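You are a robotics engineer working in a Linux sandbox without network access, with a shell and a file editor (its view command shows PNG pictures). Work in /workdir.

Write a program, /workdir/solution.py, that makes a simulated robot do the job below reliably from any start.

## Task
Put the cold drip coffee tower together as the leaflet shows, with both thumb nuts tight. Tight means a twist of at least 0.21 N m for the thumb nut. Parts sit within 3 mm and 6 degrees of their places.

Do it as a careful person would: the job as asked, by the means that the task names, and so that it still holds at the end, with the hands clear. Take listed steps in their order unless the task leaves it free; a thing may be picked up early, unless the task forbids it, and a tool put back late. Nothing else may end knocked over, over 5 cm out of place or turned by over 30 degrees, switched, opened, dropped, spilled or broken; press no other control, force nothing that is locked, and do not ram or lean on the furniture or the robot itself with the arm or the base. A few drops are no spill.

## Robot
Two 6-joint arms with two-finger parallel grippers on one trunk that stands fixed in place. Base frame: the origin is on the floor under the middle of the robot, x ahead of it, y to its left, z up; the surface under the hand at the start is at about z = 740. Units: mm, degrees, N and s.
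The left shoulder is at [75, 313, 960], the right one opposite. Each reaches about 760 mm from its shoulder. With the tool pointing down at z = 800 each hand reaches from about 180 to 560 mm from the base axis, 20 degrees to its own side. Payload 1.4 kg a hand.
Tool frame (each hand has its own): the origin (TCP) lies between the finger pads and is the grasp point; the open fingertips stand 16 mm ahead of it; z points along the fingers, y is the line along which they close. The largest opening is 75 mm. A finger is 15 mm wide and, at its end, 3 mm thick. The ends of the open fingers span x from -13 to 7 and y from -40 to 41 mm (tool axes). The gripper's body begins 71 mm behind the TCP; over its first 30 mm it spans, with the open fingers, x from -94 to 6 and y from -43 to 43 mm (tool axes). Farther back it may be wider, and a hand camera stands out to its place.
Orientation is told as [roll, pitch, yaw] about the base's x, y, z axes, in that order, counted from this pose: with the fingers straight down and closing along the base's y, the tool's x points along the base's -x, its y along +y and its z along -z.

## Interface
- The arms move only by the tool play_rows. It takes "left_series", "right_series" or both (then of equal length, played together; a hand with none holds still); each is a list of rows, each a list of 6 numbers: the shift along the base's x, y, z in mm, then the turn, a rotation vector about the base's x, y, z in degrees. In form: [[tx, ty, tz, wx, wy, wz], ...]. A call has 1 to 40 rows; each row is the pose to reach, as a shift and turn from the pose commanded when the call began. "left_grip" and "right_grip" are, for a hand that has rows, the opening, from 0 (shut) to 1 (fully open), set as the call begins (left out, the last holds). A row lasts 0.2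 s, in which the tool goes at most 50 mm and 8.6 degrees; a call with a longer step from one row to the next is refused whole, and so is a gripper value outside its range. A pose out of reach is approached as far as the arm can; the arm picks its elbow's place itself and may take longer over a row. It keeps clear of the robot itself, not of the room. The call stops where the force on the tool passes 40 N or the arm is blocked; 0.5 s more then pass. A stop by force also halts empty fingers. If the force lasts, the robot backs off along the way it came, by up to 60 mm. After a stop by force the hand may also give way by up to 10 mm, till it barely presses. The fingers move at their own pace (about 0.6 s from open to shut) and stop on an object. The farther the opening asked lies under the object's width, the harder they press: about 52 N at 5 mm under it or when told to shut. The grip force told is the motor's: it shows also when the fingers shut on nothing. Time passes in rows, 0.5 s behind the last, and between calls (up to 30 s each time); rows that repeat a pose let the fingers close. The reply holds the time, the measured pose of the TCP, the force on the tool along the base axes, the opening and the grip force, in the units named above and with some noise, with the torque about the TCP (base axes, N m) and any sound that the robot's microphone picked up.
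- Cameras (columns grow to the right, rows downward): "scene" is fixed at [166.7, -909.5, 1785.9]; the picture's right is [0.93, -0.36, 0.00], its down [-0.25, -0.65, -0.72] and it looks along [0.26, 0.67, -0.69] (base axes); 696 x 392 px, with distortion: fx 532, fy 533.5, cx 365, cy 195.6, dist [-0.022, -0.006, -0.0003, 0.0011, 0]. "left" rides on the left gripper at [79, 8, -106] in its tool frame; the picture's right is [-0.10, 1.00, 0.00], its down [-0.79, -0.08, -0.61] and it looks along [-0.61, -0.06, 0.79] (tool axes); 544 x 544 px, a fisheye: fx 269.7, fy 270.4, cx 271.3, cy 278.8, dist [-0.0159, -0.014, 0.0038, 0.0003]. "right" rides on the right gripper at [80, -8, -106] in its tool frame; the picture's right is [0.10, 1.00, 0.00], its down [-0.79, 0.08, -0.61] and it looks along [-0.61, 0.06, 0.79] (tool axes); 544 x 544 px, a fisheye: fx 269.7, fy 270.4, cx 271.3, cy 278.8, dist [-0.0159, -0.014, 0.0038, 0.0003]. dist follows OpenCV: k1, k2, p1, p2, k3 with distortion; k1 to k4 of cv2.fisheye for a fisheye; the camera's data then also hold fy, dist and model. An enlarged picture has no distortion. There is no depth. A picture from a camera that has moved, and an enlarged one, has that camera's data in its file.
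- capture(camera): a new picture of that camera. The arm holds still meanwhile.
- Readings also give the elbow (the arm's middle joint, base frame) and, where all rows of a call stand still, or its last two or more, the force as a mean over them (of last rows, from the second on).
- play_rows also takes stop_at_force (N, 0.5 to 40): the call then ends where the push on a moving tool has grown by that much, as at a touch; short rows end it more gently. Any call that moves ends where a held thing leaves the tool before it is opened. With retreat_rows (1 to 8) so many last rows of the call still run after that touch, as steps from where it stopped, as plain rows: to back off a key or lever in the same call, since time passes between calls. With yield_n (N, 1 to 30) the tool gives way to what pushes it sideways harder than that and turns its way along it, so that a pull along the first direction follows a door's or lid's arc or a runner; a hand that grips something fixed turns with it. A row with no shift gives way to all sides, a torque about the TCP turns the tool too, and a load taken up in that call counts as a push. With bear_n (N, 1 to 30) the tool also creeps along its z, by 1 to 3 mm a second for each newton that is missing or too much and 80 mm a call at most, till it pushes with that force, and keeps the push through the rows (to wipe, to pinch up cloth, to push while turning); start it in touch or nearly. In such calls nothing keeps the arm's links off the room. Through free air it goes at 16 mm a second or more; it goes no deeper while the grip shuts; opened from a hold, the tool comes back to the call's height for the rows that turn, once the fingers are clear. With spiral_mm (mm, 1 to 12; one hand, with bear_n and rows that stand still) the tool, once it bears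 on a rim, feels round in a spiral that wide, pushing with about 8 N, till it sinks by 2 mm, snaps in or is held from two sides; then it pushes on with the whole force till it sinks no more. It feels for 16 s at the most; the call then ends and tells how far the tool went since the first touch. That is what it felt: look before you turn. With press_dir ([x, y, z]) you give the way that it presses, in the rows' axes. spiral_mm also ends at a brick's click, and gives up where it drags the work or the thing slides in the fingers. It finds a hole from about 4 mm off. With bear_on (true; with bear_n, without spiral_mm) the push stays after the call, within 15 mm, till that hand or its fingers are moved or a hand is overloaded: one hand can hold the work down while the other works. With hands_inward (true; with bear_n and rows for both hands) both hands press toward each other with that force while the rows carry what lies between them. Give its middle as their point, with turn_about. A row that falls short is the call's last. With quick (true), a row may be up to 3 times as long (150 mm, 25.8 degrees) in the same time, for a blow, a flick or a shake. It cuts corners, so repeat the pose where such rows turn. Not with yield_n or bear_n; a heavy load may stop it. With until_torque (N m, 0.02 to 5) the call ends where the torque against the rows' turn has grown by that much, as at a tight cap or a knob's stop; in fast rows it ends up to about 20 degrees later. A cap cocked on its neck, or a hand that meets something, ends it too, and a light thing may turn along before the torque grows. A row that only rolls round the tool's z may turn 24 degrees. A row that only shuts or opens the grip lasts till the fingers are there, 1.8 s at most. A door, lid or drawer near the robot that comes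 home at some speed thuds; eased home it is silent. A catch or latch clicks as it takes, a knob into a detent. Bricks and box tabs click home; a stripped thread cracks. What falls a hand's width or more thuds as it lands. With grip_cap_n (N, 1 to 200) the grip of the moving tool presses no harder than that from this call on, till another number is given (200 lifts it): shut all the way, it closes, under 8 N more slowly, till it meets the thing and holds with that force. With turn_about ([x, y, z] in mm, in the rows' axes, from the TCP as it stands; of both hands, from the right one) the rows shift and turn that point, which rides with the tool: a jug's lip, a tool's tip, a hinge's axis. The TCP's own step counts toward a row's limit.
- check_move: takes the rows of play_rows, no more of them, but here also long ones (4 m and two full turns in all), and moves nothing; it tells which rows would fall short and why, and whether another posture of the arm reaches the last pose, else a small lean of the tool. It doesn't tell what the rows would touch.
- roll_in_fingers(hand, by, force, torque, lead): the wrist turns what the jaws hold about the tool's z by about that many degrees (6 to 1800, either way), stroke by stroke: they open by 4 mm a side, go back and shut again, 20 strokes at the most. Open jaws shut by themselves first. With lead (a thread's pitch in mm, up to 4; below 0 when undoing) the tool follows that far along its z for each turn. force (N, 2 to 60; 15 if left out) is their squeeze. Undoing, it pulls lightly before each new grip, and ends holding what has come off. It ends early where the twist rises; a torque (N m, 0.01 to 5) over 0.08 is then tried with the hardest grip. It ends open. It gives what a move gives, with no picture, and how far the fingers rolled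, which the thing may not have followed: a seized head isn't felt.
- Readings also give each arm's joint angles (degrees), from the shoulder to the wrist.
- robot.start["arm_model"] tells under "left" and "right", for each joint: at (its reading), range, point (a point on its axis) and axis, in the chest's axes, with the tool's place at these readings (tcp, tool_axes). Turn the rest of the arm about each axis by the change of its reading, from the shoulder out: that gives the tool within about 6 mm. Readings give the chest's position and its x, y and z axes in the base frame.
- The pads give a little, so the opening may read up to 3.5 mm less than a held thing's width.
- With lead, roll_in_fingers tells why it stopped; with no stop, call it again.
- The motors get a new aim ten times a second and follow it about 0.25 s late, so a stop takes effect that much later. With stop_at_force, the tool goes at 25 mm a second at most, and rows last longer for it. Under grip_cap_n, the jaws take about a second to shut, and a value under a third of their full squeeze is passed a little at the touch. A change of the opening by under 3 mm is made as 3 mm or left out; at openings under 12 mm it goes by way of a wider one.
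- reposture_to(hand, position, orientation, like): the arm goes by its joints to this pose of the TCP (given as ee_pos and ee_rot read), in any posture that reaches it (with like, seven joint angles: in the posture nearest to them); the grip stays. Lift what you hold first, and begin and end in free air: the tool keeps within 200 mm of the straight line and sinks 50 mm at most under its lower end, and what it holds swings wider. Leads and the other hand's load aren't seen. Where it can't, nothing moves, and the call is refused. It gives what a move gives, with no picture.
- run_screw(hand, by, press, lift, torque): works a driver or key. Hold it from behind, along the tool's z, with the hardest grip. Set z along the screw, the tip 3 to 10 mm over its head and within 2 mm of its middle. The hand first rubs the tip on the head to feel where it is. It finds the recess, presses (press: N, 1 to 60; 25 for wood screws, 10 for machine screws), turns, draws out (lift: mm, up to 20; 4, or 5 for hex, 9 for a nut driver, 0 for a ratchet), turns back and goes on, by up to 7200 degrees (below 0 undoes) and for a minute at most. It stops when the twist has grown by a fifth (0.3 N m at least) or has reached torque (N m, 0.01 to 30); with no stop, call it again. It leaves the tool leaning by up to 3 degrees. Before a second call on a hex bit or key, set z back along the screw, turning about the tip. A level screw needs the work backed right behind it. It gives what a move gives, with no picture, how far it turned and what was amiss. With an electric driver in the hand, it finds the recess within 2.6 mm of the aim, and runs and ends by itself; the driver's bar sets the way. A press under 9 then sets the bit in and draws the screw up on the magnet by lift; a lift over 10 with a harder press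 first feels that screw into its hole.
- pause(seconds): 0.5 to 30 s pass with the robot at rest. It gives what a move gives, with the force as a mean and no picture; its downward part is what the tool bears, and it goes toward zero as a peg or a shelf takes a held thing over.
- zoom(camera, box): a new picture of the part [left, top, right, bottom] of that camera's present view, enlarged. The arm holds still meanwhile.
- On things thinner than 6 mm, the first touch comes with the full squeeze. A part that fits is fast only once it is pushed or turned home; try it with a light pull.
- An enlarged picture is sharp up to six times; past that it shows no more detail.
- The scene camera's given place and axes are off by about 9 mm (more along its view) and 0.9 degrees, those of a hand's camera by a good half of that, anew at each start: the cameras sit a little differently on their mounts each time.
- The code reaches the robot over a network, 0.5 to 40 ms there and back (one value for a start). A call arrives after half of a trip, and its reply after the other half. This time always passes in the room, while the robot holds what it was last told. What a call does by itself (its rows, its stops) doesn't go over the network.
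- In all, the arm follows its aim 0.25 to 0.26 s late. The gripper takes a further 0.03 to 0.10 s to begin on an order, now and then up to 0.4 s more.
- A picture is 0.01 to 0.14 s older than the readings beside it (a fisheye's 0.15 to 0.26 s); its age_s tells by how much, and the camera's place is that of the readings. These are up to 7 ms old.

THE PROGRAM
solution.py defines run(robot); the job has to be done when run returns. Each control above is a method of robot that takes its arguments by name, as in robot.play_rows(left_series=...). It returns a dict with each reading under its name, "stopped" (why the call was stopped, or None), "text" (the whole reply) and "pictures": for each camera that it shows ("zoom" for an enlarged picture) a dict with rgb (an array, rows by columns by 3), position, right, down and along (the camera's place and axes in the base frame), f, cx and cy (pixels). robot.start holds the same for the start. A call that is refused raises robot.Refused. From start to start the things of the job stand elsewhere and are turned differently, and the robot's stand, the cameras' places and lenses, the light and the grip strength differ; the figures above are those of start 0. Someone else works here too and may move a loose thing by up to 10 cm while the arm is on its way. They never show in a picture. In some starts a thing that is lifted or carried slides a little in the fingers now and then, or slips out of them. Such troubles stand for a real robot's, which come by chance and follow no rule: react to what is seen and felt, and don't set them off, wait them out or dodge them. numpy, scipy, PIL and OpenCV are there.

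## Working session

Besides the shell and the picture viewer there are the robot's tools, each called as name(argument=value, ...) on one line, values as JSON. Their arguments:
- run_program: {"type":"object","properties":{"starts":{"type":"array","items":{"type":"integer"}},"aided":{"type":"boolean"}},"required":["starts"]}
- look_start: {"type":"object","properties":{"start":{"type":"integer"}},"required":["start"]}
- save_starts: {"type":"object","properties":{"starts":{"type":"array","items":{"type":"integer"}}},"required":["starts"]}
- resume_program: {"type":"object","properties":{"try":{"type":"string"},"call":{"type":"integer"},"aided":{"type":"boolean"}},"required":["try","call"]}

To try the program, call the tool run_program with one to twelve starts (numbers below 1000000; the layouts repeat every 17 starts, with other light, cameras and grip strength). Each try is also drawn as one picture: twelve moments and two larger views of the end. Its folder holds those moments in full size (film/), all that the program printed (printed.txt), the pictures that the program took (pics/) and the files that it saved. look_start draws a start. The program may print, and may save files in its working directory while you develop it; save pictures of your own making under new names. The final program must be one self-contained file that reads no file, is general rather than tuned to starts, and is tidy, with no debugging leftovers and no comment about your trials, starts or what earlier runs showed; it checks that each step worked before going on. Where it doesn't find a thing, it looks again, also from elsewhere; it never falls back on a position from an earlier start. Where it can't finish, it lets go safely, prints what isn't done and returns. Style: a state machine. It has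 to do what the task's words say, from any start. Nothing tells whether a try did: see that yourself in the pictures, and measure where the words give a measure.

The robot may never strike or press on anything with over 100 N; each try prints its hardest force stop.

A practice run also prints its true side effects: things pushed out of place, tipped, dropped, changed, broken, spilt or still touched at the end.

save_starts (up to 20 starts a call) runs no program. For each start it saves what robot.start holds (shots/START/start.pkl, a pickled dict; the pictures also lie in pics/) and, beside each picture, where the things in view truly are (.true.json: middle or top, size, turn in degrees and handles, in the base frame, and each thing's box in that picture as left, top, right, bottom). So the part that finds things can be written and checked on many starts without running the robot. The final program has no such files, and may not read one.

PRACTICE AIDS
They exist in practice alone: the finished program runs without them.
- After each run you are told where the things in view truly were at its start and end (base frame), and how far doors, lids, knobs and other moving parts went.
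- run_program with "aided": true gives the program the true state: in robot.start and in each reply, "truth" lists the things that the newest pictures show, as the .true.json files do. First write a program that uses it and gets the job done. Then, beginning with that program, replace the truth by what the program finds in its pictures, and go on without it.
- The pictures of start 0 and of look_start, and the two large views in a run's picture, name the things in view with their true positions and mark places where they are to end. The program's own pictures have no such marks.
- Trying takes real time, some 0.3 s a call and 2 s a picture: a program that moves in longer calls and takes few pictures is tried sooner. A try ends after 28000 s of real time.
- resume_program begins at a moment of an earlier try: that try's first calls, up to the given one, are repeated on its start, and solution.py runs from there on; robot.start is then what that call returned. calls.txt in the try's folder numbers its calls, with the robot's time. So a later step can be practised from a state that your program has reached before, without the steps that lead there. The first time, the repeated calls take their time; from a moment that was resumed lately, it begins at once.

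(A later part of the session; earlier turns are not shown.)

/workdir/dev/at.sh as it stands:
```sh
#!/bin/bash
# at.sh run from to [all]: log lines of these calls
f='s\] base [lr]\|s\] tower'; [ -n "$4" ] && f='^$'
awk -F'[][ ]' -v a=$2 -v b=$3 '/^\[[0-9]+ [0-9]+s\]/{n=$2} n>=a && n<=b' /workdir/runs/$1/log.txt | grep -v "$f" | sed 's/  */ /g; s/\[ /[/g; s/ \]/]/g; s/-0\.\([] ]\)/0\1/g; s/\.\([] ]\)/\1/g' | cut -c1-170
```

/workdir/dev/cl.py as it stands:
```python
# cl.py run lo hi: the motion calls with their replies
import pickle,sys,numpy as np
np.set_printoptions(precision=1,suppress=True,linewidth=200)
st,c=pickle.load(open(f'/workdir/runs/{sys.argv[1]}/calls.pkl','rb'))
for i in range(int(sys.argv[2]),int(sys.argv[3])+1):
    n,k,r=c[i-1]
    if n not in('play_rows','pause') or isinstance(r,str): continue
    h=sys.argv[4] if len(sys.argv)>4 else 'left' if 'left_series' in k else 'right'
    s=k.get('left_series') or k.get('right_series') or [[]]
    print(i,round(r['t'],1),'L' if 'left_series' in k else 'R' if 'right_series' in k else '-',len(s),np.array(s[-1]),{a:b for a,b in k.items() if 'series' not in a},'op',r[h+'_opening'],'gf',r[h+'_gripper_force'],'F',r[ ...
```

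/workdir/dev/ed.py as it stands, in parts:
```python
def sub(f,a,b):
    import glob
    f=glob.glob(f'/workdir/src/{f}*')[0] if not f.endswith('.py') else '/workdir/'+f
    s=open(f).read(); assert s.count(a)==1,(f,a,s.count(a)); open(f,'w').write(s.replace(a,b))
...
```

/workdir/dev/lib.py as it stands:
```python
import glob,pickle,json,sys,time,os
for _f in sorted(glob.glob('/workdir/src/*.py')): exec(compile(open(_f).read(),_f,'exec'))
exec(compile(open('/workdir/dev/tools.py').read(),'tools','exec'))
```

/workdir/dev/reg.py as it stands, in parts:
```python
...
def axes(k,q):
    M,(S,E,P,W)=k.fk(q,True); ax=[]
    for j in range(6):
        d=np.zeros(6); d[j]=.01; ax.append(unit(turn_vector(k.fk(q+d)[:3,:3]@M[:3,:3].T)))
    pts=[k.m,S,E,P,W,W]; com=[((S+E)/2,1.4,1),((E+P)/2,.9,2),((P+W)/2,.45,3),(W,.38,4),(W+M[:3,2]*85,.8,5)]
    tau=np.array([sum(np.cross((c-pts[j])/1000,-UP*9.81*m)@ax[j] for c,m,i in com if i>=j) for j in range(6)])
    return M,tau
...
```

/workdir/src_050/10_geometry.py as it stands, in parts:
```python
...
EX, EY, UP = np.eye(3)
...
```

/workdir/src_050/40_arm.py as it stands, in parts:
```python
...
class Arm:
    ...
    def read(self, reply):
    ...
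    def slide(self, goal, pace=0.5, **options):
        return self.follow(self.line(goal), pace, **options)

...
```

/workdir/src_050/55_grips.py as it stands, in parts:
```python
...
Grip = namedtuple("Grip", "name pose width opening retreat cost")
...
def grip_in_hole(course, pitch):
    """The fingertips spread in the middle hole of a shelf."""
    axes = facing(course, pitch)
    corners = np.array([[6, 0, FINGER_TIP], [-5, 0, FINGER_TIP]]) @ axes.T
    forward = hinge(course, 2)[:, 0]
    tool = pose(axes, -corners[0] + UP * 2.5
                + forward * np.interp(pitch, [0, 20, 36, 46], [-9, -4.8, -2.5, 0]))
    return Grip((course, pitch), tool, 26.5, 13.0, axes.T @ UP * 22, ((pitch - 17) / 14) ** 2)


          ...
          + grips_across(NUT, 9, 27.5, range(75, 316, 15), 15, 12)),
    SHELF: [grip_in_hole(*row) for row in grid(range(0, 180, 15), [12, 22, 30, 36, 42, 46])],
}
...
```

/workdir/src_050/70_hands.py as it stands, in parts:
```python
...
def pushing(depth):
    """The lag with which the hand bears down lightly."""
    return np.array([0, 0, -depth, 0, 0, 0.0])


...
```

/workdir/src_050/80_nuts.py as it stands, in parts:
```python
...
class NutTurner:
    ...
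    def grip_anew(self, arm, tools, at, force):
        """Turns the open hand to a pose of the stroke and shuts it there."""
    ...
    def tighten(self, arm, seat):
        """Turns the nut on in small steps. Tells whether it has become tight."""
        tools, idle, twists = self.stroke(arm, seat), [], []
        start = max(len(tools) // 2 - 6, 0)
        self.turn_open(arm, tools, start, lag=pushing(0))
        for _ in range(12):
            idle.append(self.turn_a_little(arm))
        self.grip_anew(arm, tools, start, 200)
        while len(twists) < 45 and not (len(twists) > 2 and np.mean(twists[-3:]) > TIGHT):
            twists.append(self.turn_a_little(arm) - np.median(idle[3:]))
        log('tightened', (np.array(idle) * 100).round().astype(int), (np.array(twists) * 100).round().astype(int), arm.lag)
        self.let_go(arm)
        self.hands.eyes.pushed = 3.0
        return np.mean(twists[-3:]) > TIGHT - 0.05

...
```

```bash
cd /workdir && python3 dev/cl.py 050_start87 1214 1258 | awk 'NR%4==1' | cut -c1-140; python3 dev/cl.py 050_start87 1349 1354 | cut -c1-140; python3 dev/cl.py 050_start87 1566 1584 | awk 'NR%3==1'| cut -c1-140; grep -n "move shelf\|take shelf\|drag" runs/050_*/log.txt | cut -c1-230
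```

```text
1214 1319.9 R 2 [-0.   0.   0.   0.   0.  -1.2] {} op 26.7 gf 57.4 F [1.0, -0.1, 0.3]  
1218 1323.5 R 2 [-0.   0.   0.  -0.   0.  -1.2] {} op 26.7 gf 57.2 F [1.0, 0.5, 1.0]  
1222 1327.2 R 2 [-0.   0.   0.  -0.  -0.  -1.2] {} op 26.7 gf 56.8 F [0.4, -0.3, 0.4]  
1226 1330.8 R 2 [-0.   0.   0.   0.  -0.  -1.2] {} op 26.7 gf 57.3 F [0.4, 0.5, 1.6]  
1230 1334.5 R 2 [-0.   0.   0.  -0.  -0.  -1.2] {} op 26.7 gf 57.0 F [-0.1, 1.5, 2.0]  
1234 1338.2 R 2 [-0.   0.   0.   0.  -0.  -1.2] {} op 26.7 gf 56.5 F [0.8, 2.6, -0.2]  
1238 1341.8 R 2 [-0.   0.   0.   0.  -0.  -1.2] {} op 26.7 gf 56.8 F [0.0, 1.8, -1.6]  
1242 1345.5 R 2 [-0.   0.   0.  -0.   0.  -1.2] {} op 26.7 gf 56.9 F [0.5, 2.7, 0.8]  
1246 1349.1 R 2 [-0.   0.   0.  -0.  -0.  -1.2] {} op 26.7 gf 57.1 F [1.0, 2.7, -0.1]  
1250 1352.8 R 2 [-0.   0.   0.  -0.  -0.  -1.2] {} op 26.7 gf 57.1 F [0.5, 2.7, -0.2]  
1254 1356.5 R 2 [-0.   0.   0.   0.   0.  -1.2] {} op 26.7 gf 57.1 F [0.4, 1.5, -0.1]  
1258 1360.1 R 2 [-0.   0.   0.   0.  -0.  -1.2] {} op 26.7 gf 57.1 F [0.8, 2.7, 0.3]  
1349 1437.8 R 2 [0. 0. 0. 0. 0. 0.] {'grip_cap_n': 200, 'right_grip': 0.0} op 26.0 gf 57.0 F [0.3, 0.4, 0.4]  
1350 1438.7 R 2 [-0.   0.   0.  -0.   0.  -1.2] {} op 26.0 gf 57.7 F [-0.3, -1.6, -0.7]  
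1351 1439.6 R 2 [-0.   0.   0.   0.   0.  -1.2] {} op 26.0 gf 57.0 F [-0.2, -1.1, 0.0]  
1352 1440.5 R 2 [-0.   0.   0.  -0.  -0.  -1.2] {} op 26.0 gf 57.0 F [0.5, 0.6, 0.7]  
1353 1441.4 R 2 [-0.   0.   0.   0.  -0.  -1.2] {} op 26.0 gf 57.2 F [0.7, -0.9, -0.7]  
1354 1442.3 R 2 [-0.   0.   0.  -0.   0.  -1.2] {} op 26.0 gf 56.6 F [0.4, -1.0, -0.1]  
1566 1828.0 L 2 [0. 0. 0. 0. 0. 0.] {'grip_cap_n': 200, 'left_grip': 0.0} op 25.8 gf 56.7 F [0.6, 0.2, 0.3]  
1569 1830.7 L 2 [ 0.   0.1  0.  -0.   0.  -1.2] {} op 25.8 gf 57.0 F [0.3, -0.7, -0.6]  
1572 1833.5 L 2 [ 0.   0.1  0.   0.   0.  -1.2] {} op 25.8 gf 56.6 F [-1.1, -0.3, -3.1]  
1575 1836.2 L 2 [ 0.   0.1  0.   0.  -0.  -1.2] {} op 25.8 gf 56.8 F [-0.8, 1.1, 0.0]  
1578 1839.0 L 2 [ 0.   0.1  0.   0.   0.  -1.2] {} op 25.8 gf 56.2 F [1.6, -0.5, -0.1]  
1581 1841.7 L 2 [ 0.   0.1  0.   0.   0.  -1.2] {} op 25.8 gf 56.6 F [0.2, -0.8, 0.9]  
1584 1844.5 L 2 [ 0.   0.1  0.  -0.  -0.  -1.2] {} op 25.8 gf 55.7 F [0.8, -0.8, 1.3]  
runs/050_start102/log.txt:208:[449 389s] move shelf 4.53 [559.6 241.  754.9] 0.61 to [316.6   8.  848. ] 0.0 False
runs/050_start102/log.txt:209:[454 396s] take shelf left pitch 22.0 0.83 1.0 [-1.6 -0.4 -6.  -0.1 -0.4 -0.8] [-6.2 52.  77.4 27.6  2.1  5. ]
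runs/050_start102/log.txt:424:[802 673s] drag [696.3 328.3 754.4] [46.0, 88.0] [600.5 324.1 748.5]
runs/050_start102/log.txt:425:[807 681s] take shelf left pitch 46.0 0.77 0.83 [ 1.6  1.2 -8.1  0.2  0.3 -0.9] [-2.6 67.2 56.7 16.8 -4.2 81.8]
runs/050_start102/log.txt:433:[837 710s] move shelf 5.86 [623.5 322.2 755.2] 0.7 to [317.2   8.8 946. ] 0.0 False
runs/050_start102/log.txt:434:[842 716s] take shelf left pitch 30.0 0.83 1.0 [-2.9  0.9 -7.6 -0.  -0.1  0.2] [ 3.3 59.1 65.7 24.3  4.8  8.7]
runs/050_start127/log.txt:244:[555 440s] move shelf 4.17 [533.5 144.5 754.1] 0.09 to [293.8   6.3 848. ] 0.0 False
runs/050_start127/log.txt:245:[560 447s] take shelf left pitch 22.0 0.85 1.0 [-5.9  4.2 -4.6 -0.5 -0.4  0.4] [-17.4  51.1  79.5  31.    7.6  19.3]
runs/050_start127/log.txt:488:[963 769s] drag [633.9  49.7 754.1] [34.0, 88.0] [546.8  87.7 748.1]
runs/050_start127/log.txt:489:[968 778s] take shelf left pitch 34.0 0.8 0.82 [-6.9  4.  -4.1 -1.1 -1.5  0.4] [-28.8  67.6  54.9  25.6  -3.2  83.6]
runs/050_start127/log.txt:497:[998 804s] move shelf 5.23 [558.2  80.5 754.3] 0.33 to [291.6   5.9 946. ] 0.0 False
runs/050_start127/log.txt:498:[1003 810s] take shelf left pitch 30.0 0.89 1.0 [ 0.3  1.3 -2.7 -0.2 -0.  -0.1] [-22.3  54.6  75.7  22.3   7.5  14.1]
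runs/050_start87/log.txt:28:[116 32s] move shelf 16.1 [536.1 173.3 754. ] 0.22 to [343. 522. 740.] 0.0 True
runs/050_start87/log.txt:29:[121 68s] take shelf left pitch 22.0 0.87 1.0 [-3.3 -1.  -4.4 -0.4 -0.1 -0.2] [-16.8  46.5  87.7  19.6  -1.2   0. ]
runs/050_start87/log.txt:215:[465 391s] move shelf 4.58 [343. 522. 746.] 0.0 to [316.8   0.1 848. ] 0.0 False
runs/050_start87/log.txt:216:[470 397s] take shelf left pitch 22.0 0.86 0.96 [ 1.3  2.1 -0.6  0.8  0.2  0.2] [ 38.3  26.6 127.4   1.4   2.7   8.8]
runs/050_start87/log.txt:481:[909 834s] move shelf 6.62 [659.7 314.9 754.4] 0.38 to [315.   -0.3 946. ] 0.0 False
runs/050_start87/log.txt:483:[915 842s] take shelf left pitch 36.0 0.89 1.0 [-2.8 -3.  -8.6  0.2 -0.  -0.5] [ 0.7 59.3 67.  14.3  2.8  5.4]
runs/050_start88/log.txt:212:[466 383s] move shelf 4.51 [494.1 187.  755.6] 0.97 to [300.6 -10.1 848. ] 0.0 False
runs/050_start88/log.txt:214:[472 391s] take shelf left pitch 22.0 0.79 0.98 [-11.8  13.1  -2.5  -1.    0.2  -3.6] [-16.5  39.8 101.2  15.1  -1.4   2.3]
runs/050_start88/log.txt:437:[838 643s] move shelf 5.67 [612.7 274.8 756.1] 0.85 to [300.3  -9.8 946. ] 0.0 False
runs/050_start88/log.txt:439:[844 651s] take shelf left pitch 30.0 0.81 1.0 [-6.9  8.6 -4.3 -0.6 -0.1 -3.4] [-2.6 55.  73.8 20.5  7.4 17.9]
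runs/050_start89/log.txt:223:[498 425s] move shelf 4.45 [523.9 337.9 754.2] 0.12 to [309.1  22.8 848. ] 0.0 False
runs/050_start89/log.txt:225:[504 434s] take shelf left pitch 22.0 0.78 1.0 [-7.6  1.6 -0.9  0.3 -0.2  0.5] [ 3.5 45.1 92.2 21.4 -4.  -2.6]
runs/050_start89/log.txt:476:[938 704s] move shelf 5.74 [617.9 353.7 754.2] 0.12 to [307.9  22.2 946. ] 0.0 False
runs/050_start89/log.txt:478:[944 712s] take shelf left pitch 30.0 0.79 1.0 [-7.3  3.7 -1.9  0.3 -0.2  0.8] [ 5.6 59.  67.4 24.6  1.9 10.4]
runs/050_start99/log.txt:249:[540 499s] move shelf 4.4 [535.   82.4 754. ] 0.02 to [313.    0.6 848. ] 0.0 False
runs/050_start99/log.txt:253:[548 512s] take shelf left pitch 22.0 0.82 1.0 [-1.9 -0.6 -7.3 -0.3  0.4 -0.7] [-22.4  56.3  69.   33.9   4.2   9.9]
runs/050_start99/log.txt:507:[966 812s] drag [661.6 -48.  754. ] [37.0, -88.0] [573.9 -84.7 748. ]
runs/050_start99/log.txt:509:[972 820s] take shelf right pitch 37.0 0.83 0.94 [ 2.7  1.4 -4.2 -0.   0.6  0.1] [ 28.9  69.5  51.6  16.2   1.3 -82.3]
runs/050_start99/log.txt:518:[1003 846s] move shelf 6.34 [611.2 -69.6 754.3] 0.18 to [311.3   1.8 946. ] 0.0 False
runs/050_start99/log.txt:519:[1008 852s] take shelf right pitch 36.0 0.84 1.0 [ 2.5  2.9 -4.6  0.1  0.1  0.1] [22.3 60.  66.2 12.8 -8.7 -8.2]
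```

```bash
cd /workdir && python3 - <<'E'
exec(open('/workdir/dev/ed.py').read())
sub('55','''    """The fingertips spread in the middle hole of a shelf."""''','''    """The fingertips spread in the middle hole of a shelf. The more they lean, the less deep they get."""''')
sub('55','''    return Grip((course, pitch), tool, 26.5, 13.0, axes.T @ UP * 22, ((pitch - 17) / 14) ** 2)''','''    cost = ((pitch - 17) / 12) ** 2 + max(pitch - 30, 0) * 0.7
    return Grip((course, pitch), tool, 26.5, 13.0, axes.T @ UP * 22, cost)''')
sub('55',"[12, 22, 30, 36, 42, 46]","[12, 22, 26, 30, 34, 40, 46]")
sub('80','''        self.grip_anew(arm, tools, start, 200)
''','''        self.grip_anew(arm, tools, start, 200)
        arm.slide(arm.tool, 0.3, lag=pushing(8))  # or else the light tower may turn along
''')
E
bash dev/at.sh 050_start127 395 445 | cut -c1-220; python3 dev/cl.py 050_start127 408 414 | cut -c1-200;  bash dev/at.sh 050_start87 577 590 | cut -c1-220; python3 dev/cl.py 050_start87 583 586 | cut -c1-300; cat src/40_arm.py
```

```text
[395 329s] -- LINE_UP
[409 341s] held [0.7, 0.71] [0.73, 0.77] [2 -2.9 4.7 -2.6 -2.1] [-0.4 7 -6.8] [-1.8 2.2 3] 18.2
[409 341s] line up [-7.6 2.8 -19.9 2.7 2.5 0]
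[413 349s] SETBACK Setback('the right hand is held back') 
[413 349s] -- RECOVER
[415 352s] -- CHOOSE
[415 352s] -- LINE_UP
[435 362s] held [0.63, 0.52] [0.69, 0.75] [-3.3 -5.4 -3.4 -6 3] [0.3 -4.7 2.4] [3.9 -2.8 -2.2] 17.5
[435 362s] line up [-10.8 -14.5 -16.9 5.2 -1.7 0]
[439 370s] SETBACK Setback('the right hand is held back') 
[439 370s] -- RECOVER
[441 373s] -- CHOOSE
[441 373s] -- LINE_UP
410 343.7 R 7 [ -3.5  -0.6 -19.8   2.8   2.4  -0.2] {} op 17.9 gf 54.0 F [0.2, 1.2, 3.9]  
411 345.4 R 6 [ -3.1  -3.  -20.8  -2.2   3.9  -0.1] {} op 17.5 gf 54.3 F [-0.4, 0.3, 6.5]  
412 347.1 R 6 [ -3.   -4.5 -20.6  -3.1   3.7  -0.2] {} op 17.5 gf 54.1 F [-1.5, 1.4, 11.5]  
413 348.8 R 6 [ -3.9  -6.2 -19.7  -3.    3.4  -0.2] {} op 17.5 gf 54.0 F [-0.5, 1.8, 15.2]  
414 349.8 - 1 [] {'seconds': 0.5} op 17.5 gf 53.9 F [-0.1, 0.9, 15.7]  
[577 538s] let go [-1.4 0.1 2.9 -0.3 -0.3 0]
[577 538s] -- CHOOSE
[577 538s] -- TAKE
[577 538s] move filter cup 35.54 [759.4 -220.5 768.9] 67.04 to [283 -292 756.9] 70.0 True
[578 560s] got clear right 10.74 20.44
[583 564s] take filter cup right pitch 115.0 0.8 1.0 [-4.8 -4.1 -3.5 -19.2 2.7 -6.9] [3 83.9 27.1 23.5 -8.6 9.4]
[586 571s] SETBACK Setback('the right hand was stopped') 
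[586 571s] -- RECOVER
[587 572s] -- CHOOSE
[587 572s] -- TAKE
[587 572s] move filter cup 34.21 [754.6 -224.5 765.3] 70.32 to [304 -287 756.9] 70.0 True
[588 595s] got clear right -41.84 -16.65
[589 597s] got clear right -22.27 2.78
[590 599s] got clear right 2.96 27.42
584 566.5 R 7 [  3.8  -0.3 -23.9   0.2   3.5   0.4] {} op 59.4 gf 0.0 F [-1.4, -0.5, 0.2]  
585 569.8 R 14 [ 20.9   4.8 -23.9   0.3   0.3   0.1] {} op 59.4 gf 0.0 F [-1.3, -0.4, 1.7]  
586 571.1 R 5 [-0.1  0.8 -4.1 -0.1  0.1  0. ] {} op 59.4 gf 0.0 F [-0.7, 0.3, 3.1]  
# ----------------------------------------------------------------------------------------------
# The arms. Their joints are: yaw, shoulder, elbow, wrist pitch, wrist lean and roll.
# ----------------------------------------------------------------------------------------------

SHOULDER_OUT, UPPER_ARM, FOREARM, ELBOW_BEND, WRIST_LINK = 20.0, 264.0, 252.25, 13.755, 74.0
WRIST_TO_TOOL = np.array([44.0, 0.0, 166.33])
JOINT_LOW = np.array([-140, -80, ELBOW_BEND + 10, -86, -84, -114])
JOINT_HIGH = np.array([140, 112, 168, 87, 84, 114])
TOUCHING_LAG, MOST_LAG = 11.0, 60.0

# What may be wrong in an arm's readings, and by about how much.
OFFSET, PLAY, SAG, STAND, MOUNT = (slice(0, 6), slice(6, 12), slice(12, 15), slice(15, 18),
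                                   slice(18, 24))
ERROR_SPREAD = np.array([1.2, 1.2, 1.5, 3, 1.5, 2] + [0.04] * 6 + [0.4] * 3 + [7, 7, 3]
                        + [4, 4, 4, 0.6, 0.6, 0.6])
USUAL_ERRORS = np.array([0] * 6 + [-0.11, -0.03, -0.02, 0, -0.08, 0] + [0.45] * 3 + [0] * 9)


class Setback(Exception):
    """Something has not gone as planned, and the job has to take stock."""


def hinge(angle, axis):
    """Rotation matrices about the x, y or z axis (0, 1, 2)."""
    result = np.zeros(np.shape(angle) + (3, 3))
    i, j = (axis + 1) % 3, (axis + 2) % 3
    cos, sin = np.cos(np.radians(angle)), np.sin(np.radians(angle))
    result[..., axis, axis], result[..., i, i], result[..., j, j] = 1, cos, cos
    result[..., i, j], result[..., j, i] = -sin, sin
    return result


def links(joints, stand):
    """Shoulder, elbow, forearm's end and wrist, and the axes of the last link."""
    yaw, shoulder, elbow, pitch = np.moveaxis(joints[..., :4], -1, 0)
    plane = hinge(yaw, 2)
    points = [stand + SHOULDER_OUT * plane[..., 0]]
    for length, angle in ((UPPER_ARM, shoulder), (FOREARM, shoulder + elbow - ELBOW_BEND),
                          (WRIST_LINK, shoulder + elbow + pitch)):
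        axes = plane @ hinge(angle, 1)
        points.append(points[-1] + length * axes[..., 2])
    return points, axes


def tool_pose(joints, stand):
    points, axes = links(joints, stand)
    axes = axes @ hinge(joints[..., 4], 0) @ hinge(joints[..., 5], 2)
    return pose(axes, points[-1] + axes @ WRIST_TO_TOOL)


def joints_for(tool, stand):
    """The joints that give a pose. Out of reach, the elbow is straight and past its limit."""
    wrist = apply(tool, -WRIST_TO_TOOL) - stand
    yaw = heading(wrist)
    axes = hinge(-yaw, 2) @ tool[..., :3, :3]
    slope = np.arctan2(axes[..., 0, 2], axes[..., 2, 2]) % (2 * np.pi)
    out = np.hypot(wrist[..., 0], wrist[..., 1]) - SHOULDER_OUT - WRIST_LINK * np.sin(slope)
    up = wrist[..., 2] - WRIST_LINK * np.cos(slope)
    cos = np.clip((out ** 2 + up ** 2 - UPPER_ARM ** 2 - FOREARM ** 2) / (2 * UPPER_ARM * FOREARM),
                  -1, 1)
    bend = np.arccos(cos)
    shoulder = np.arctan2(out, up) - np.arctan2(FOREARM * np.sin(bend), UPPER_ARM + FOREARM * cos)
    bend = bend + np.radians(ELBOW_BEND)
    lean = -np.arcsin(np.clip(axes[..., 1, 2], -1, 1))
    roll = np.arctan2(axes[..., 1, 0], axes[..., 1, 1])
    return np.degrees(np.stack([np.radians(yaw), shoulder, bend, slope - shoulder - bend, lean,
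                                roll], -1))


def joint_room(joints):
    return np.minimum(joints - JOINT_LOW, JOINT_HIGH - joints).min(-1)


def facing(course, pitch, lean=0.0):
    """The hand's axes: from fingers down, pitched forward, leant aside and turned to a course."""
    return hinge(course, 2) @ hinge(-pitch, 1) @ hinge(lean, 0) @ np.diag([-1.0, 1.0, -1.0])


class Arm:
    """One arm. Poses are where the tool truly is; the readings are corrected by self.errors."""

    def __init__(self, robot, name):
        self.robot, self.name, self.side = robot, name, 1 if name == "left" else -1
        self.stand = np.array([60.0, 300.0 * self.side, 960.0])
        self.errors = USUAL_ERRORS.copy()
        self.joints, self.slack = None, np.zeros(6)
        self.held, self.twin, self.squeezing = None, None, False
        self.claims = []  # poses that the hand is about to pass, for the other arm to keep clear of
        self.read(robot.start)
        self.aim = self.reading
        self.mount = inverse(self.reading) @ Picture(robot.start["pictures"][name]).told

    def note(self, reading):
        """Keeps a reading of the tool's pose, and which way each joint took up its play last."""
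        joints = joints_for(reading, self.stand)
        if self.joints is not None:
            self.slack = np.clip(self.slack + (joints - self.joints) / 0.15, -1, 1)
        self.reading, self.joints = reading, joints

    def read(self, reply):
        roll, pitch, yaw = reply[self.name + "_ee_rot"]
        self.note(pose(facing(yaw, -pitch, roll), reply[self.name + "_ee_pos"]))
        self.opening = reply[self.name + "_opening"]
        self.moment = np.array(reply[self.name + "_moment"])
        self.force = np.array(reply[self.name + "_force"])  # dev
        self.stopped = reply.get("stopped") or f"{self.name} hand out of reach" in reply["text"]
        return reply

    def joint_errors(self, joints, slack, errors):
        points, _ = links(joints, np.zeros(3))
        levers = np.stack([norm((points[3] - p)[..., :2]) for p in points[:3]], -1)
        sag = errors[..., SAG] * (levers / [300, 250, 74] - 1)
        return errors[..., OFFSET] + errors[..., PLAY] * slack + sag @ np.eye(6)[1:4]

    def true_pose(self, joints, slack=0.0, errors=None):
        errors = self.errors if errors is None else errors
        return tool_pose(joints + self.joint_errors(joints, slack, errors),
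                         self.stand + errors[..., STAND])

    def true_mount(self, errors=None):
        return nudged(self.mount, (self.errors if errors is None else errors)[..., MOUNT])

    def solve(self, tool, slack=0.0):
        """The joint readings at which the tool truly has this pose."""
        joints = joints_for(tool, self.stand + self.errors[STAND])
        return joints - self.joint_errors(joints, slack, self.errors)

    @property
    def tool(self):
        return self.true_pose(self.joints, self.slack)

    @property
    def lag(self):
        """How far the command lies beyond the tool: the soft joints' answer to a load or a touch."""
        return difference(self.aim, self.reading)

    @property
    def has_hold(self):
        return -7 < self.opening - self.held.grip.width < 6

    def rows_to(self, aims):
        """The rows for these poses. Their turns go on smoothly past half a turn."""
        rows = difference(aims, self.aim)
        for before, row in zip(rows[:, 3:], rows[1:, 3:]):
            if norm(row - before) > 200:
                row -= 360 * unit(row)
        return rows.round(3)

    def play(self, aims, opening=None, **options):
        """Commands these poses, one a row. Tells whether the call ran to its end.

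        A stop is a setback unless the options ask for one.
        """
        if opening is not None:
            options[self.name + "_grip"] = float(np.clip(opening / FULL_OPENING, 0, 1))
            self.squeezing = opening == 0
        for done in range(0, len(aims), 40):
            rows = self.rows_to(aims[done:done + 40])
            self.read(self.robot.play_rows(**{self.name + "_series": rows.tolist()}, **options))
            self.aim = self.reading if self.stopped else nudged(self.aim, rows[-1])
            if self.held and not self.has_hold:
                raise Setback(f"the {self.held.shape.name} has slipped out of the fingers")
            if self.stopped and "until_torque" in options:
                return False
            if self.stopped:
                raise Setback(f"the {self.name} hand was stopped")
            if norm(self.lag[:3]) > MOST_LAG:
                raise Setback(f"the {self.name} hand is held back")
        return True

    def may_play(self, aims):
        rows = self.rows_to(aims[::len(aims) // 40 + 1]).tolist()
        return "fall short" not in self.robot.check_move(**{self.name + "_series": rows})["text"]

    def follow(self, path, pace=1.0, lag=None, **options):
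        return self.play(self.aims_along(path, pace, lag), **options)

    def aims_along(self, path, pace=1.0, lag=None):
        """The rows for a dense run of joint readings, keeping the lag or changing it to lag."""
        path = np.vstack([self.joints, path])
        poses = tool_pose(path, self.stand)
        lags = np.hstack([np.tile(self.lag[:3], (len(path), 1)),
                          poses[:, :3, :3] @ (self.lag[3:] @ self.reading[:3, :3])])
        if lag is not None:
            lags += np.linspace(0, 1, len(path))[:, None] * (lag - lags)
        poses = nudged(poses, lags)
        steps = difference(poses[1:], poses[:-1])
        cost = np.max([norm(steps[:, :3]) / 42, norm(steps[:, 3:]) / 7.5,
                       np.abs(np.diff(path, axis=0)).max(1) / 9], 0)
        done = np.r_[0, np.cumsum(cost + 1e-6)] / pace
        count = int(done[-1] + 3) if done[-1] > 0.5 else 1
        speed = np.minimum(np.minimum(np.arange(count) + 1, count - np.arange(count)), 3)
        times = np.r_[np.cumsum(speed), speed.sum()] * done[-1] / speed.sum()
        at = np.interp(times, done, np.arange(len(path)))
        before = np.minimum(at.astype(int), len(path) - 2)
        return nudged(poses[before], steps[before] * (at - before)[:, None])

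    def line(self, goal, start=None):
        """The joint readings along a straight way."""
        start = self.tool if start is None else start
        step = difference(goal, start)
        count = int(max(norm(step[:3]) / 8, norm(step[3:]) / 3)) + 1
        poses = blend(start, goal, np.arange(1, count + 1) / count)
        moved = self.solve(poses) - self.solve(start)
        return self.solve(poses, np.clip(self.slack + moved / 0.15, -1, 1))

    def slide(self, goal, pace=0.5, **options):
        return self.follow(self.line(goal), pace, **options)

    def settle(self, goal, tolerance, tries=4):
        """Goes to a pose and makes up for what the soft joints leave of the way; height counts less.

        Where it meets something, it stays without pressing. The lag is counted anew from there.
        """
        free = self.lag
        for tried in range(tries):
            if norm(difference(goal, self.tool) * [1, 1, 0.3, 1, 1, 1]) < tolerance * max(tried / 2.5, 1):
                break
            self.slide(goal, 0.35)
            if norm((self.lag - free)[:3]) > TOUCHING_LAG:
                log('touching', self.lag - free, difference(goal, self.tool))
                self.slide(raised(self.tool, 1), 0.35, lag=free)
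                break
        self.aim = self.reading

    def grip(self, opening, **options):
        self.play(np.array([self.aim] * 2), opening, **options)


class Calibration:
    """Learns the arms' errors from sightings of the tower's base and of the own fingers."""

    def __init__(self, arms):
        self.arms, self.sightings, self.stations, self.ties = arms, [], [], []

    def new_station(self, base, tie):
        """The base may have come to stand somewhere else, about tie mm from its last station."""
        station = np.r_[base[:2, 3], heading(base[:3, 0])]
        if self.stations:
            station[2] = self.stations[-1][2] + wrapped(station[2] - self.stations[-1][2])
        self.stations.append(station)
        self.ties.append(tie * np.array([1, 1, 0.6]))

    def base(self):
        return self.on_table(self.stations[-1])

    @staticmethod
    def on_table(station):
        return pose(hinge(station[..., 2], 2), station * [1, 1, 0] + UP * TABLE)

    def add(self, view, shape, fit):
        floor = ([0.4, 0.4, 0.6], 0.15) if shape is BASE else ([0.15, 0.15, 0.7], [3, 3, 1])
        axes = np.kron(np.eye(2), view.camera[:3, :3])
        noise = axes.T @ scatter(fit, within(*floor, view.camera[:3, :3])) @ axes
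        self.sightings.append((view.arm, view.joints, view.slack, shape.middle,
                               len(self.stations) - 1 if shape is BASE else None,
                               view.to_camera @ fit.pose, np.linalg.inv(np.linalg.cholesky(noise))))
        self.solve()
        view.locate()

    def solve(self):
        size, count = len(ERROR_SPREAD), len(self.stations)
        state = np.concatenate([arm.errors for arm in self.arms] + self.stations)
        usual = np.concatenate([USUAL_ERRORS] * 2 + self.stations[:1] + [np.zeros(3)] * (count - 1))
        spread = np.concatenate([ERROR_SPREAD] * 2 + self.ties)
        changes = np.eye(len(state))
        changes[2 * size:, 2 * size:] -= np.eye(3 * count, k=-3)
        for round_ in range(5 if len(self.sightings) < 10 else 3):
            miss = (changes @ state - usual) / spread
            weight = np.where(np.arange(len(state)) < 2 * size, 1, 1 / (1 + miss ** 2 / 4))
            effect = changes.T / spread
            firmness, pull = weight * effect @ effect.T, -(weight * effect) @ miss
            for arm, joints, slack, middle, station, seen, whiten in self.sightings:
                own = np.r_[self.arms.index(arm) * size + np.arange(size),
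                            [] if station is None else 2 * size + 3 * station + np.arange(3)].astype(int)
                trials = state[own] + 0.01 * np.eye(len(own) + 1, len(own), -1)
                expected = inverse(arm.true_mount(trials))
                if station is not None:
                    expected = (expected @ inverse(arm.true_pose(joints, slack, trials))
                                @ self.on_table(trials[:, size:]))
                miss = difference(expected, seen, middle) @ whiten.T
                effect = (miss[1:] - miss[0]) / 0.01
                weight = 1 / (1 + miss[0] @ miss[0] / 25) if round_ else 1.0
                firmness[np.ix_(own, own)] += weight * effect @ effect.T
                pull[own] -= weight * effect @ miss[0]
            state = state + np.linalg.solve(firmness, pull)
        for i, arm in enumerate(self.arms):
            arm.errors = state[i * size:][:size]
        self.stations = list(state[2 * size:].reshape(-1, 3))
```

```bash
cd /workdir && bash dev/at.sh 050_start127 380 475 all | grep -v "\] base" | cut -c1-200; cat dev/pic.py; ls runs/050_start127/pics | awk -F_ '$1>=398 && $1<=409'; grep -n "^586\b" runs/050_start87/calls.txt | cut -c1-600; ls runs/050_start87 | head -20
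```

```text
[383 312s] tower left 0.73 0.54 [-1 1.2 -0.8 -0.2 -0.3 0.2]
[385 312s] over [0.88, 0.74] [0.93, 0.93] [0.3 0.3 0 -0.3 -0.1] [-1.5 -1.2 2.8 0.6 0]
[385 312s] check sleeve 0.88 [1.3 -0.3 -0.7] 0.5
[385 312s] -- CHOOSE
[385 312s] -- TAKE
[385 312s] move sleeve 7.96 [422.1 -485.2 793.1] 0.28 to [301.6 -63.7 762] 0.0 False
[390 321s] take sleeve right pitch 72.0 0.82 1.0 [5.9 -0.5 -5.8 0.1 -1.1 -0.3] [-41.3 30.2 149.3 -66.3 -41.6 -19.6]
[393 325s] arrived [-0.8 0.4 0 0 0.1 -0.1]
[394 327s] gripped 18.6 [-0.1 0.1 -0.1 0 0 -0.1]
[395 329s] -- LINE_UP
[404 341s] tower left 0.75 0.42 [-0.6 0 1.2 -0.4 0.6 0.5]
[407 341s] tower right 0.6 0.3 [-1 -1.9 2.9 0.3 0.6 -0.6]
[409 341s] held [0.7, 0.71] [0.73, 0.77] [2 -2.9 4.7 -2.6 -2.1] [-0.4 7 -6.8] [-1.8 2.2 3] 18.2
[409 341s] line up [-7.6 2.8 -19.9 2.7 2.5 0]
[413 349s] SETBACK Setback('the right hand is held back') 
[413 349s] -- RECOVER
[415 352s] -- CHOOSE
[415 352s] -- LINE_UP
[425 362s] tower left 0.76 0.43 [0.8 0.5 1.2 -0.2 0.5 0.5]
[432 362s] tower right 0.5 0.29 [-10.3 -23.7 3 -1.1 -0.2 1.8]
[435 362s] held [0.63, 0.52] [0.69, 0.75] [-3.3 -5.4 -3.4 -6 3] [0.3 -4.7 2.4] [3.9 -2.8 -2.2] 17.5
[435 362s] line up [-10.8 -14.5 -16.9 5.2 -1.7 0]
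[439 370s] SETBACK Setback('the right hand is held back') 
[439 370s] -- RECOVER
[441 373s] -- CHOOSE
[441 373s] -- LINE_UP
[453 375s] tower left 0.79 0.42 [12.1 16.9 1.1 -0.1 0.5 -1.3]
[460 375s] tower right 0.52 0.43 [-0.4 8 5.5 -0.2 0.8 -0.7]
[462 375s] held [0.74, 0.74] [0.73, 0.85] [0.7 10.6 -7.4 5.1 -0.4] [0.8 -10.2 4.3] [-2.1 1.9 -3.3] 17.5
[462 375s] line up [6.4 15.7 0.5 -4.7 -0.3 0]
# pic.py run cols size call...: the pictures of these calls (turned upright) -> dev/m.png
exec(open('/workdir/dev/lib.py').read())
rp=Replay(sys.argv[1]); cols,size=int(sys.argv[2]),int(sys.argv[3]); ims=[]
d='/workdir/runs/'+sys.argv[1]; first_=int(open(d+'/from.txt').read().split('_')[-1][:-4]) if os.path.exists(d+'/from.txt') else 0
for n in map(int,sys.argv[4:]):
    r=rp.load(rp.calls[n-first_-1][2],n-first_); k,p=list(r['pictures'].items())[0]; im=p['rgb'] if k=='scene' else p['rgb'][::-1,::-1]
    s=size/max(im.shape[:2]); im=cv2.resize((255*(im/255.)**.8).astype(np.uint8),None,fx=s,fy=s,interpolation=cv2.INTER_AREA)[:size,:size]
    W=np.zeros((size,size,3),np.uint8); W[:im.shape[0],:im.shape[1]]=im; ims.append(label(W,str(n)))
sheet(ims,cols)
407_right.json
407_right.png
408_zoom.json
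408_zoom.png
409_zoom.json
409_zoom.png
586:586 571.1 s play_rows
calls.pkl
calls.txt
film
film.png
log.txt
pics
printed.txt
solution.py
state_1053.pkl
state_1089.pkl
state_1118.pkl
state_1143.pkl
state_116.pkl
state_1172.pkl
state_1187.pkl
state_1197.pkl
state_1260.pkl
state_1270.pkl
state_1271.pkl
state_1295.pkl
```

```bash
cd /workdir && export OMP_NUM_THREADS=1 OPENBLAS_NUM_THREADS=1; python3 dev/cl.py 050_start127 396 409 | cut -c1-120; python3 dev/pic.py 050_start127 3 400 401 405 406 407 408 409; bash dev/at.sh 050_start127 462 520 all | grep -v "\] base" | cut -c1-200 | head -24
```

```text
397 333.1 R 17 [-125.   420.8  199.    -2.5    0.9   82.1] {} op 18.2 gf 54.3 F [2.2, 0.1, 0.5]  
399 340.0 L 31 [ -39.4 -123.1  225.6   15.5    5.1   43. ] {} op 41.8 gf 0.1 F [-0.3, -1.3, 0.7]  
400 341.1 L 2 [0. 0. 0. 0. 0. 0.] {'left_grip': 1.0} op 74.9 gf 0.0 F [1.7, -0.8, 0.7]  
[462 375s] held [0.74, 0.74] [0.73, 0.85] [0.7 10.6 -7.4 5.1 -0.4] [0.8 -10.2 4.3] [-2.1 1.9 -3.3] 17.5
[462 375s] line up [6.4 15.7 0.5 -4.7 -0.3 0]
[476 390s] tower left 0.73 0.43 [3.2 -6.6 0.9 -0.1 0.4 0.5]
[483 390s] tower right 0.57 0.27 [0.2 2.3 3.3 -0.1 0.4 -0.8]
[486 390s] held [0.72, 0.66] [0.85, 0.79] [0.4 -11.7 -4.7 -4.8 -0.4] [0.2 -3 -1.6] [-5 4.9 1.9] 17.5
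[486 390s] line up [0.3 2.8 0.1 4.3 0.7 0]
[495 399s] tower left 0.78 0.38 [0.9 -0.4 0.8 0 0.3 0.4]
[498 399s] tower right 0.6 0.28 [-0.9 2.1 -1.3 0.3 0.6 -0.3]
[500 399s] held [0.78, 0.81] [0.85, 0.78] [1.4 -0.3 -2.8 0.8 -1] [0 -0.3 -0.2] [-1.3 1.2 1.1] 17.5
[500 399s] line up [-1.2 -0.2 2.9 -0.5 0.7 0]
[507 403s] tower left 0.78 0.39 [1 -0.4 0.7 0 0.3 0.2]
[510 403s] tower right 0.71 0.23 [1 2.2 2.9 -0.3 0.8 -0.6]
[512 403s] held [0.8, 0.86] [0.89, 0.81] [0.2 1 -3.5 -0.6 -0.2] [-0.1 -0.5 -2] [-0.9 1 0.5] 17.5
[512 403s] line up [0.3 -0.7 5.6 0.6 0.4 0]
[519 407s] tower left 0.79 0.43 [0.8 -0.3 0.7 0 0.3 0.3]
```

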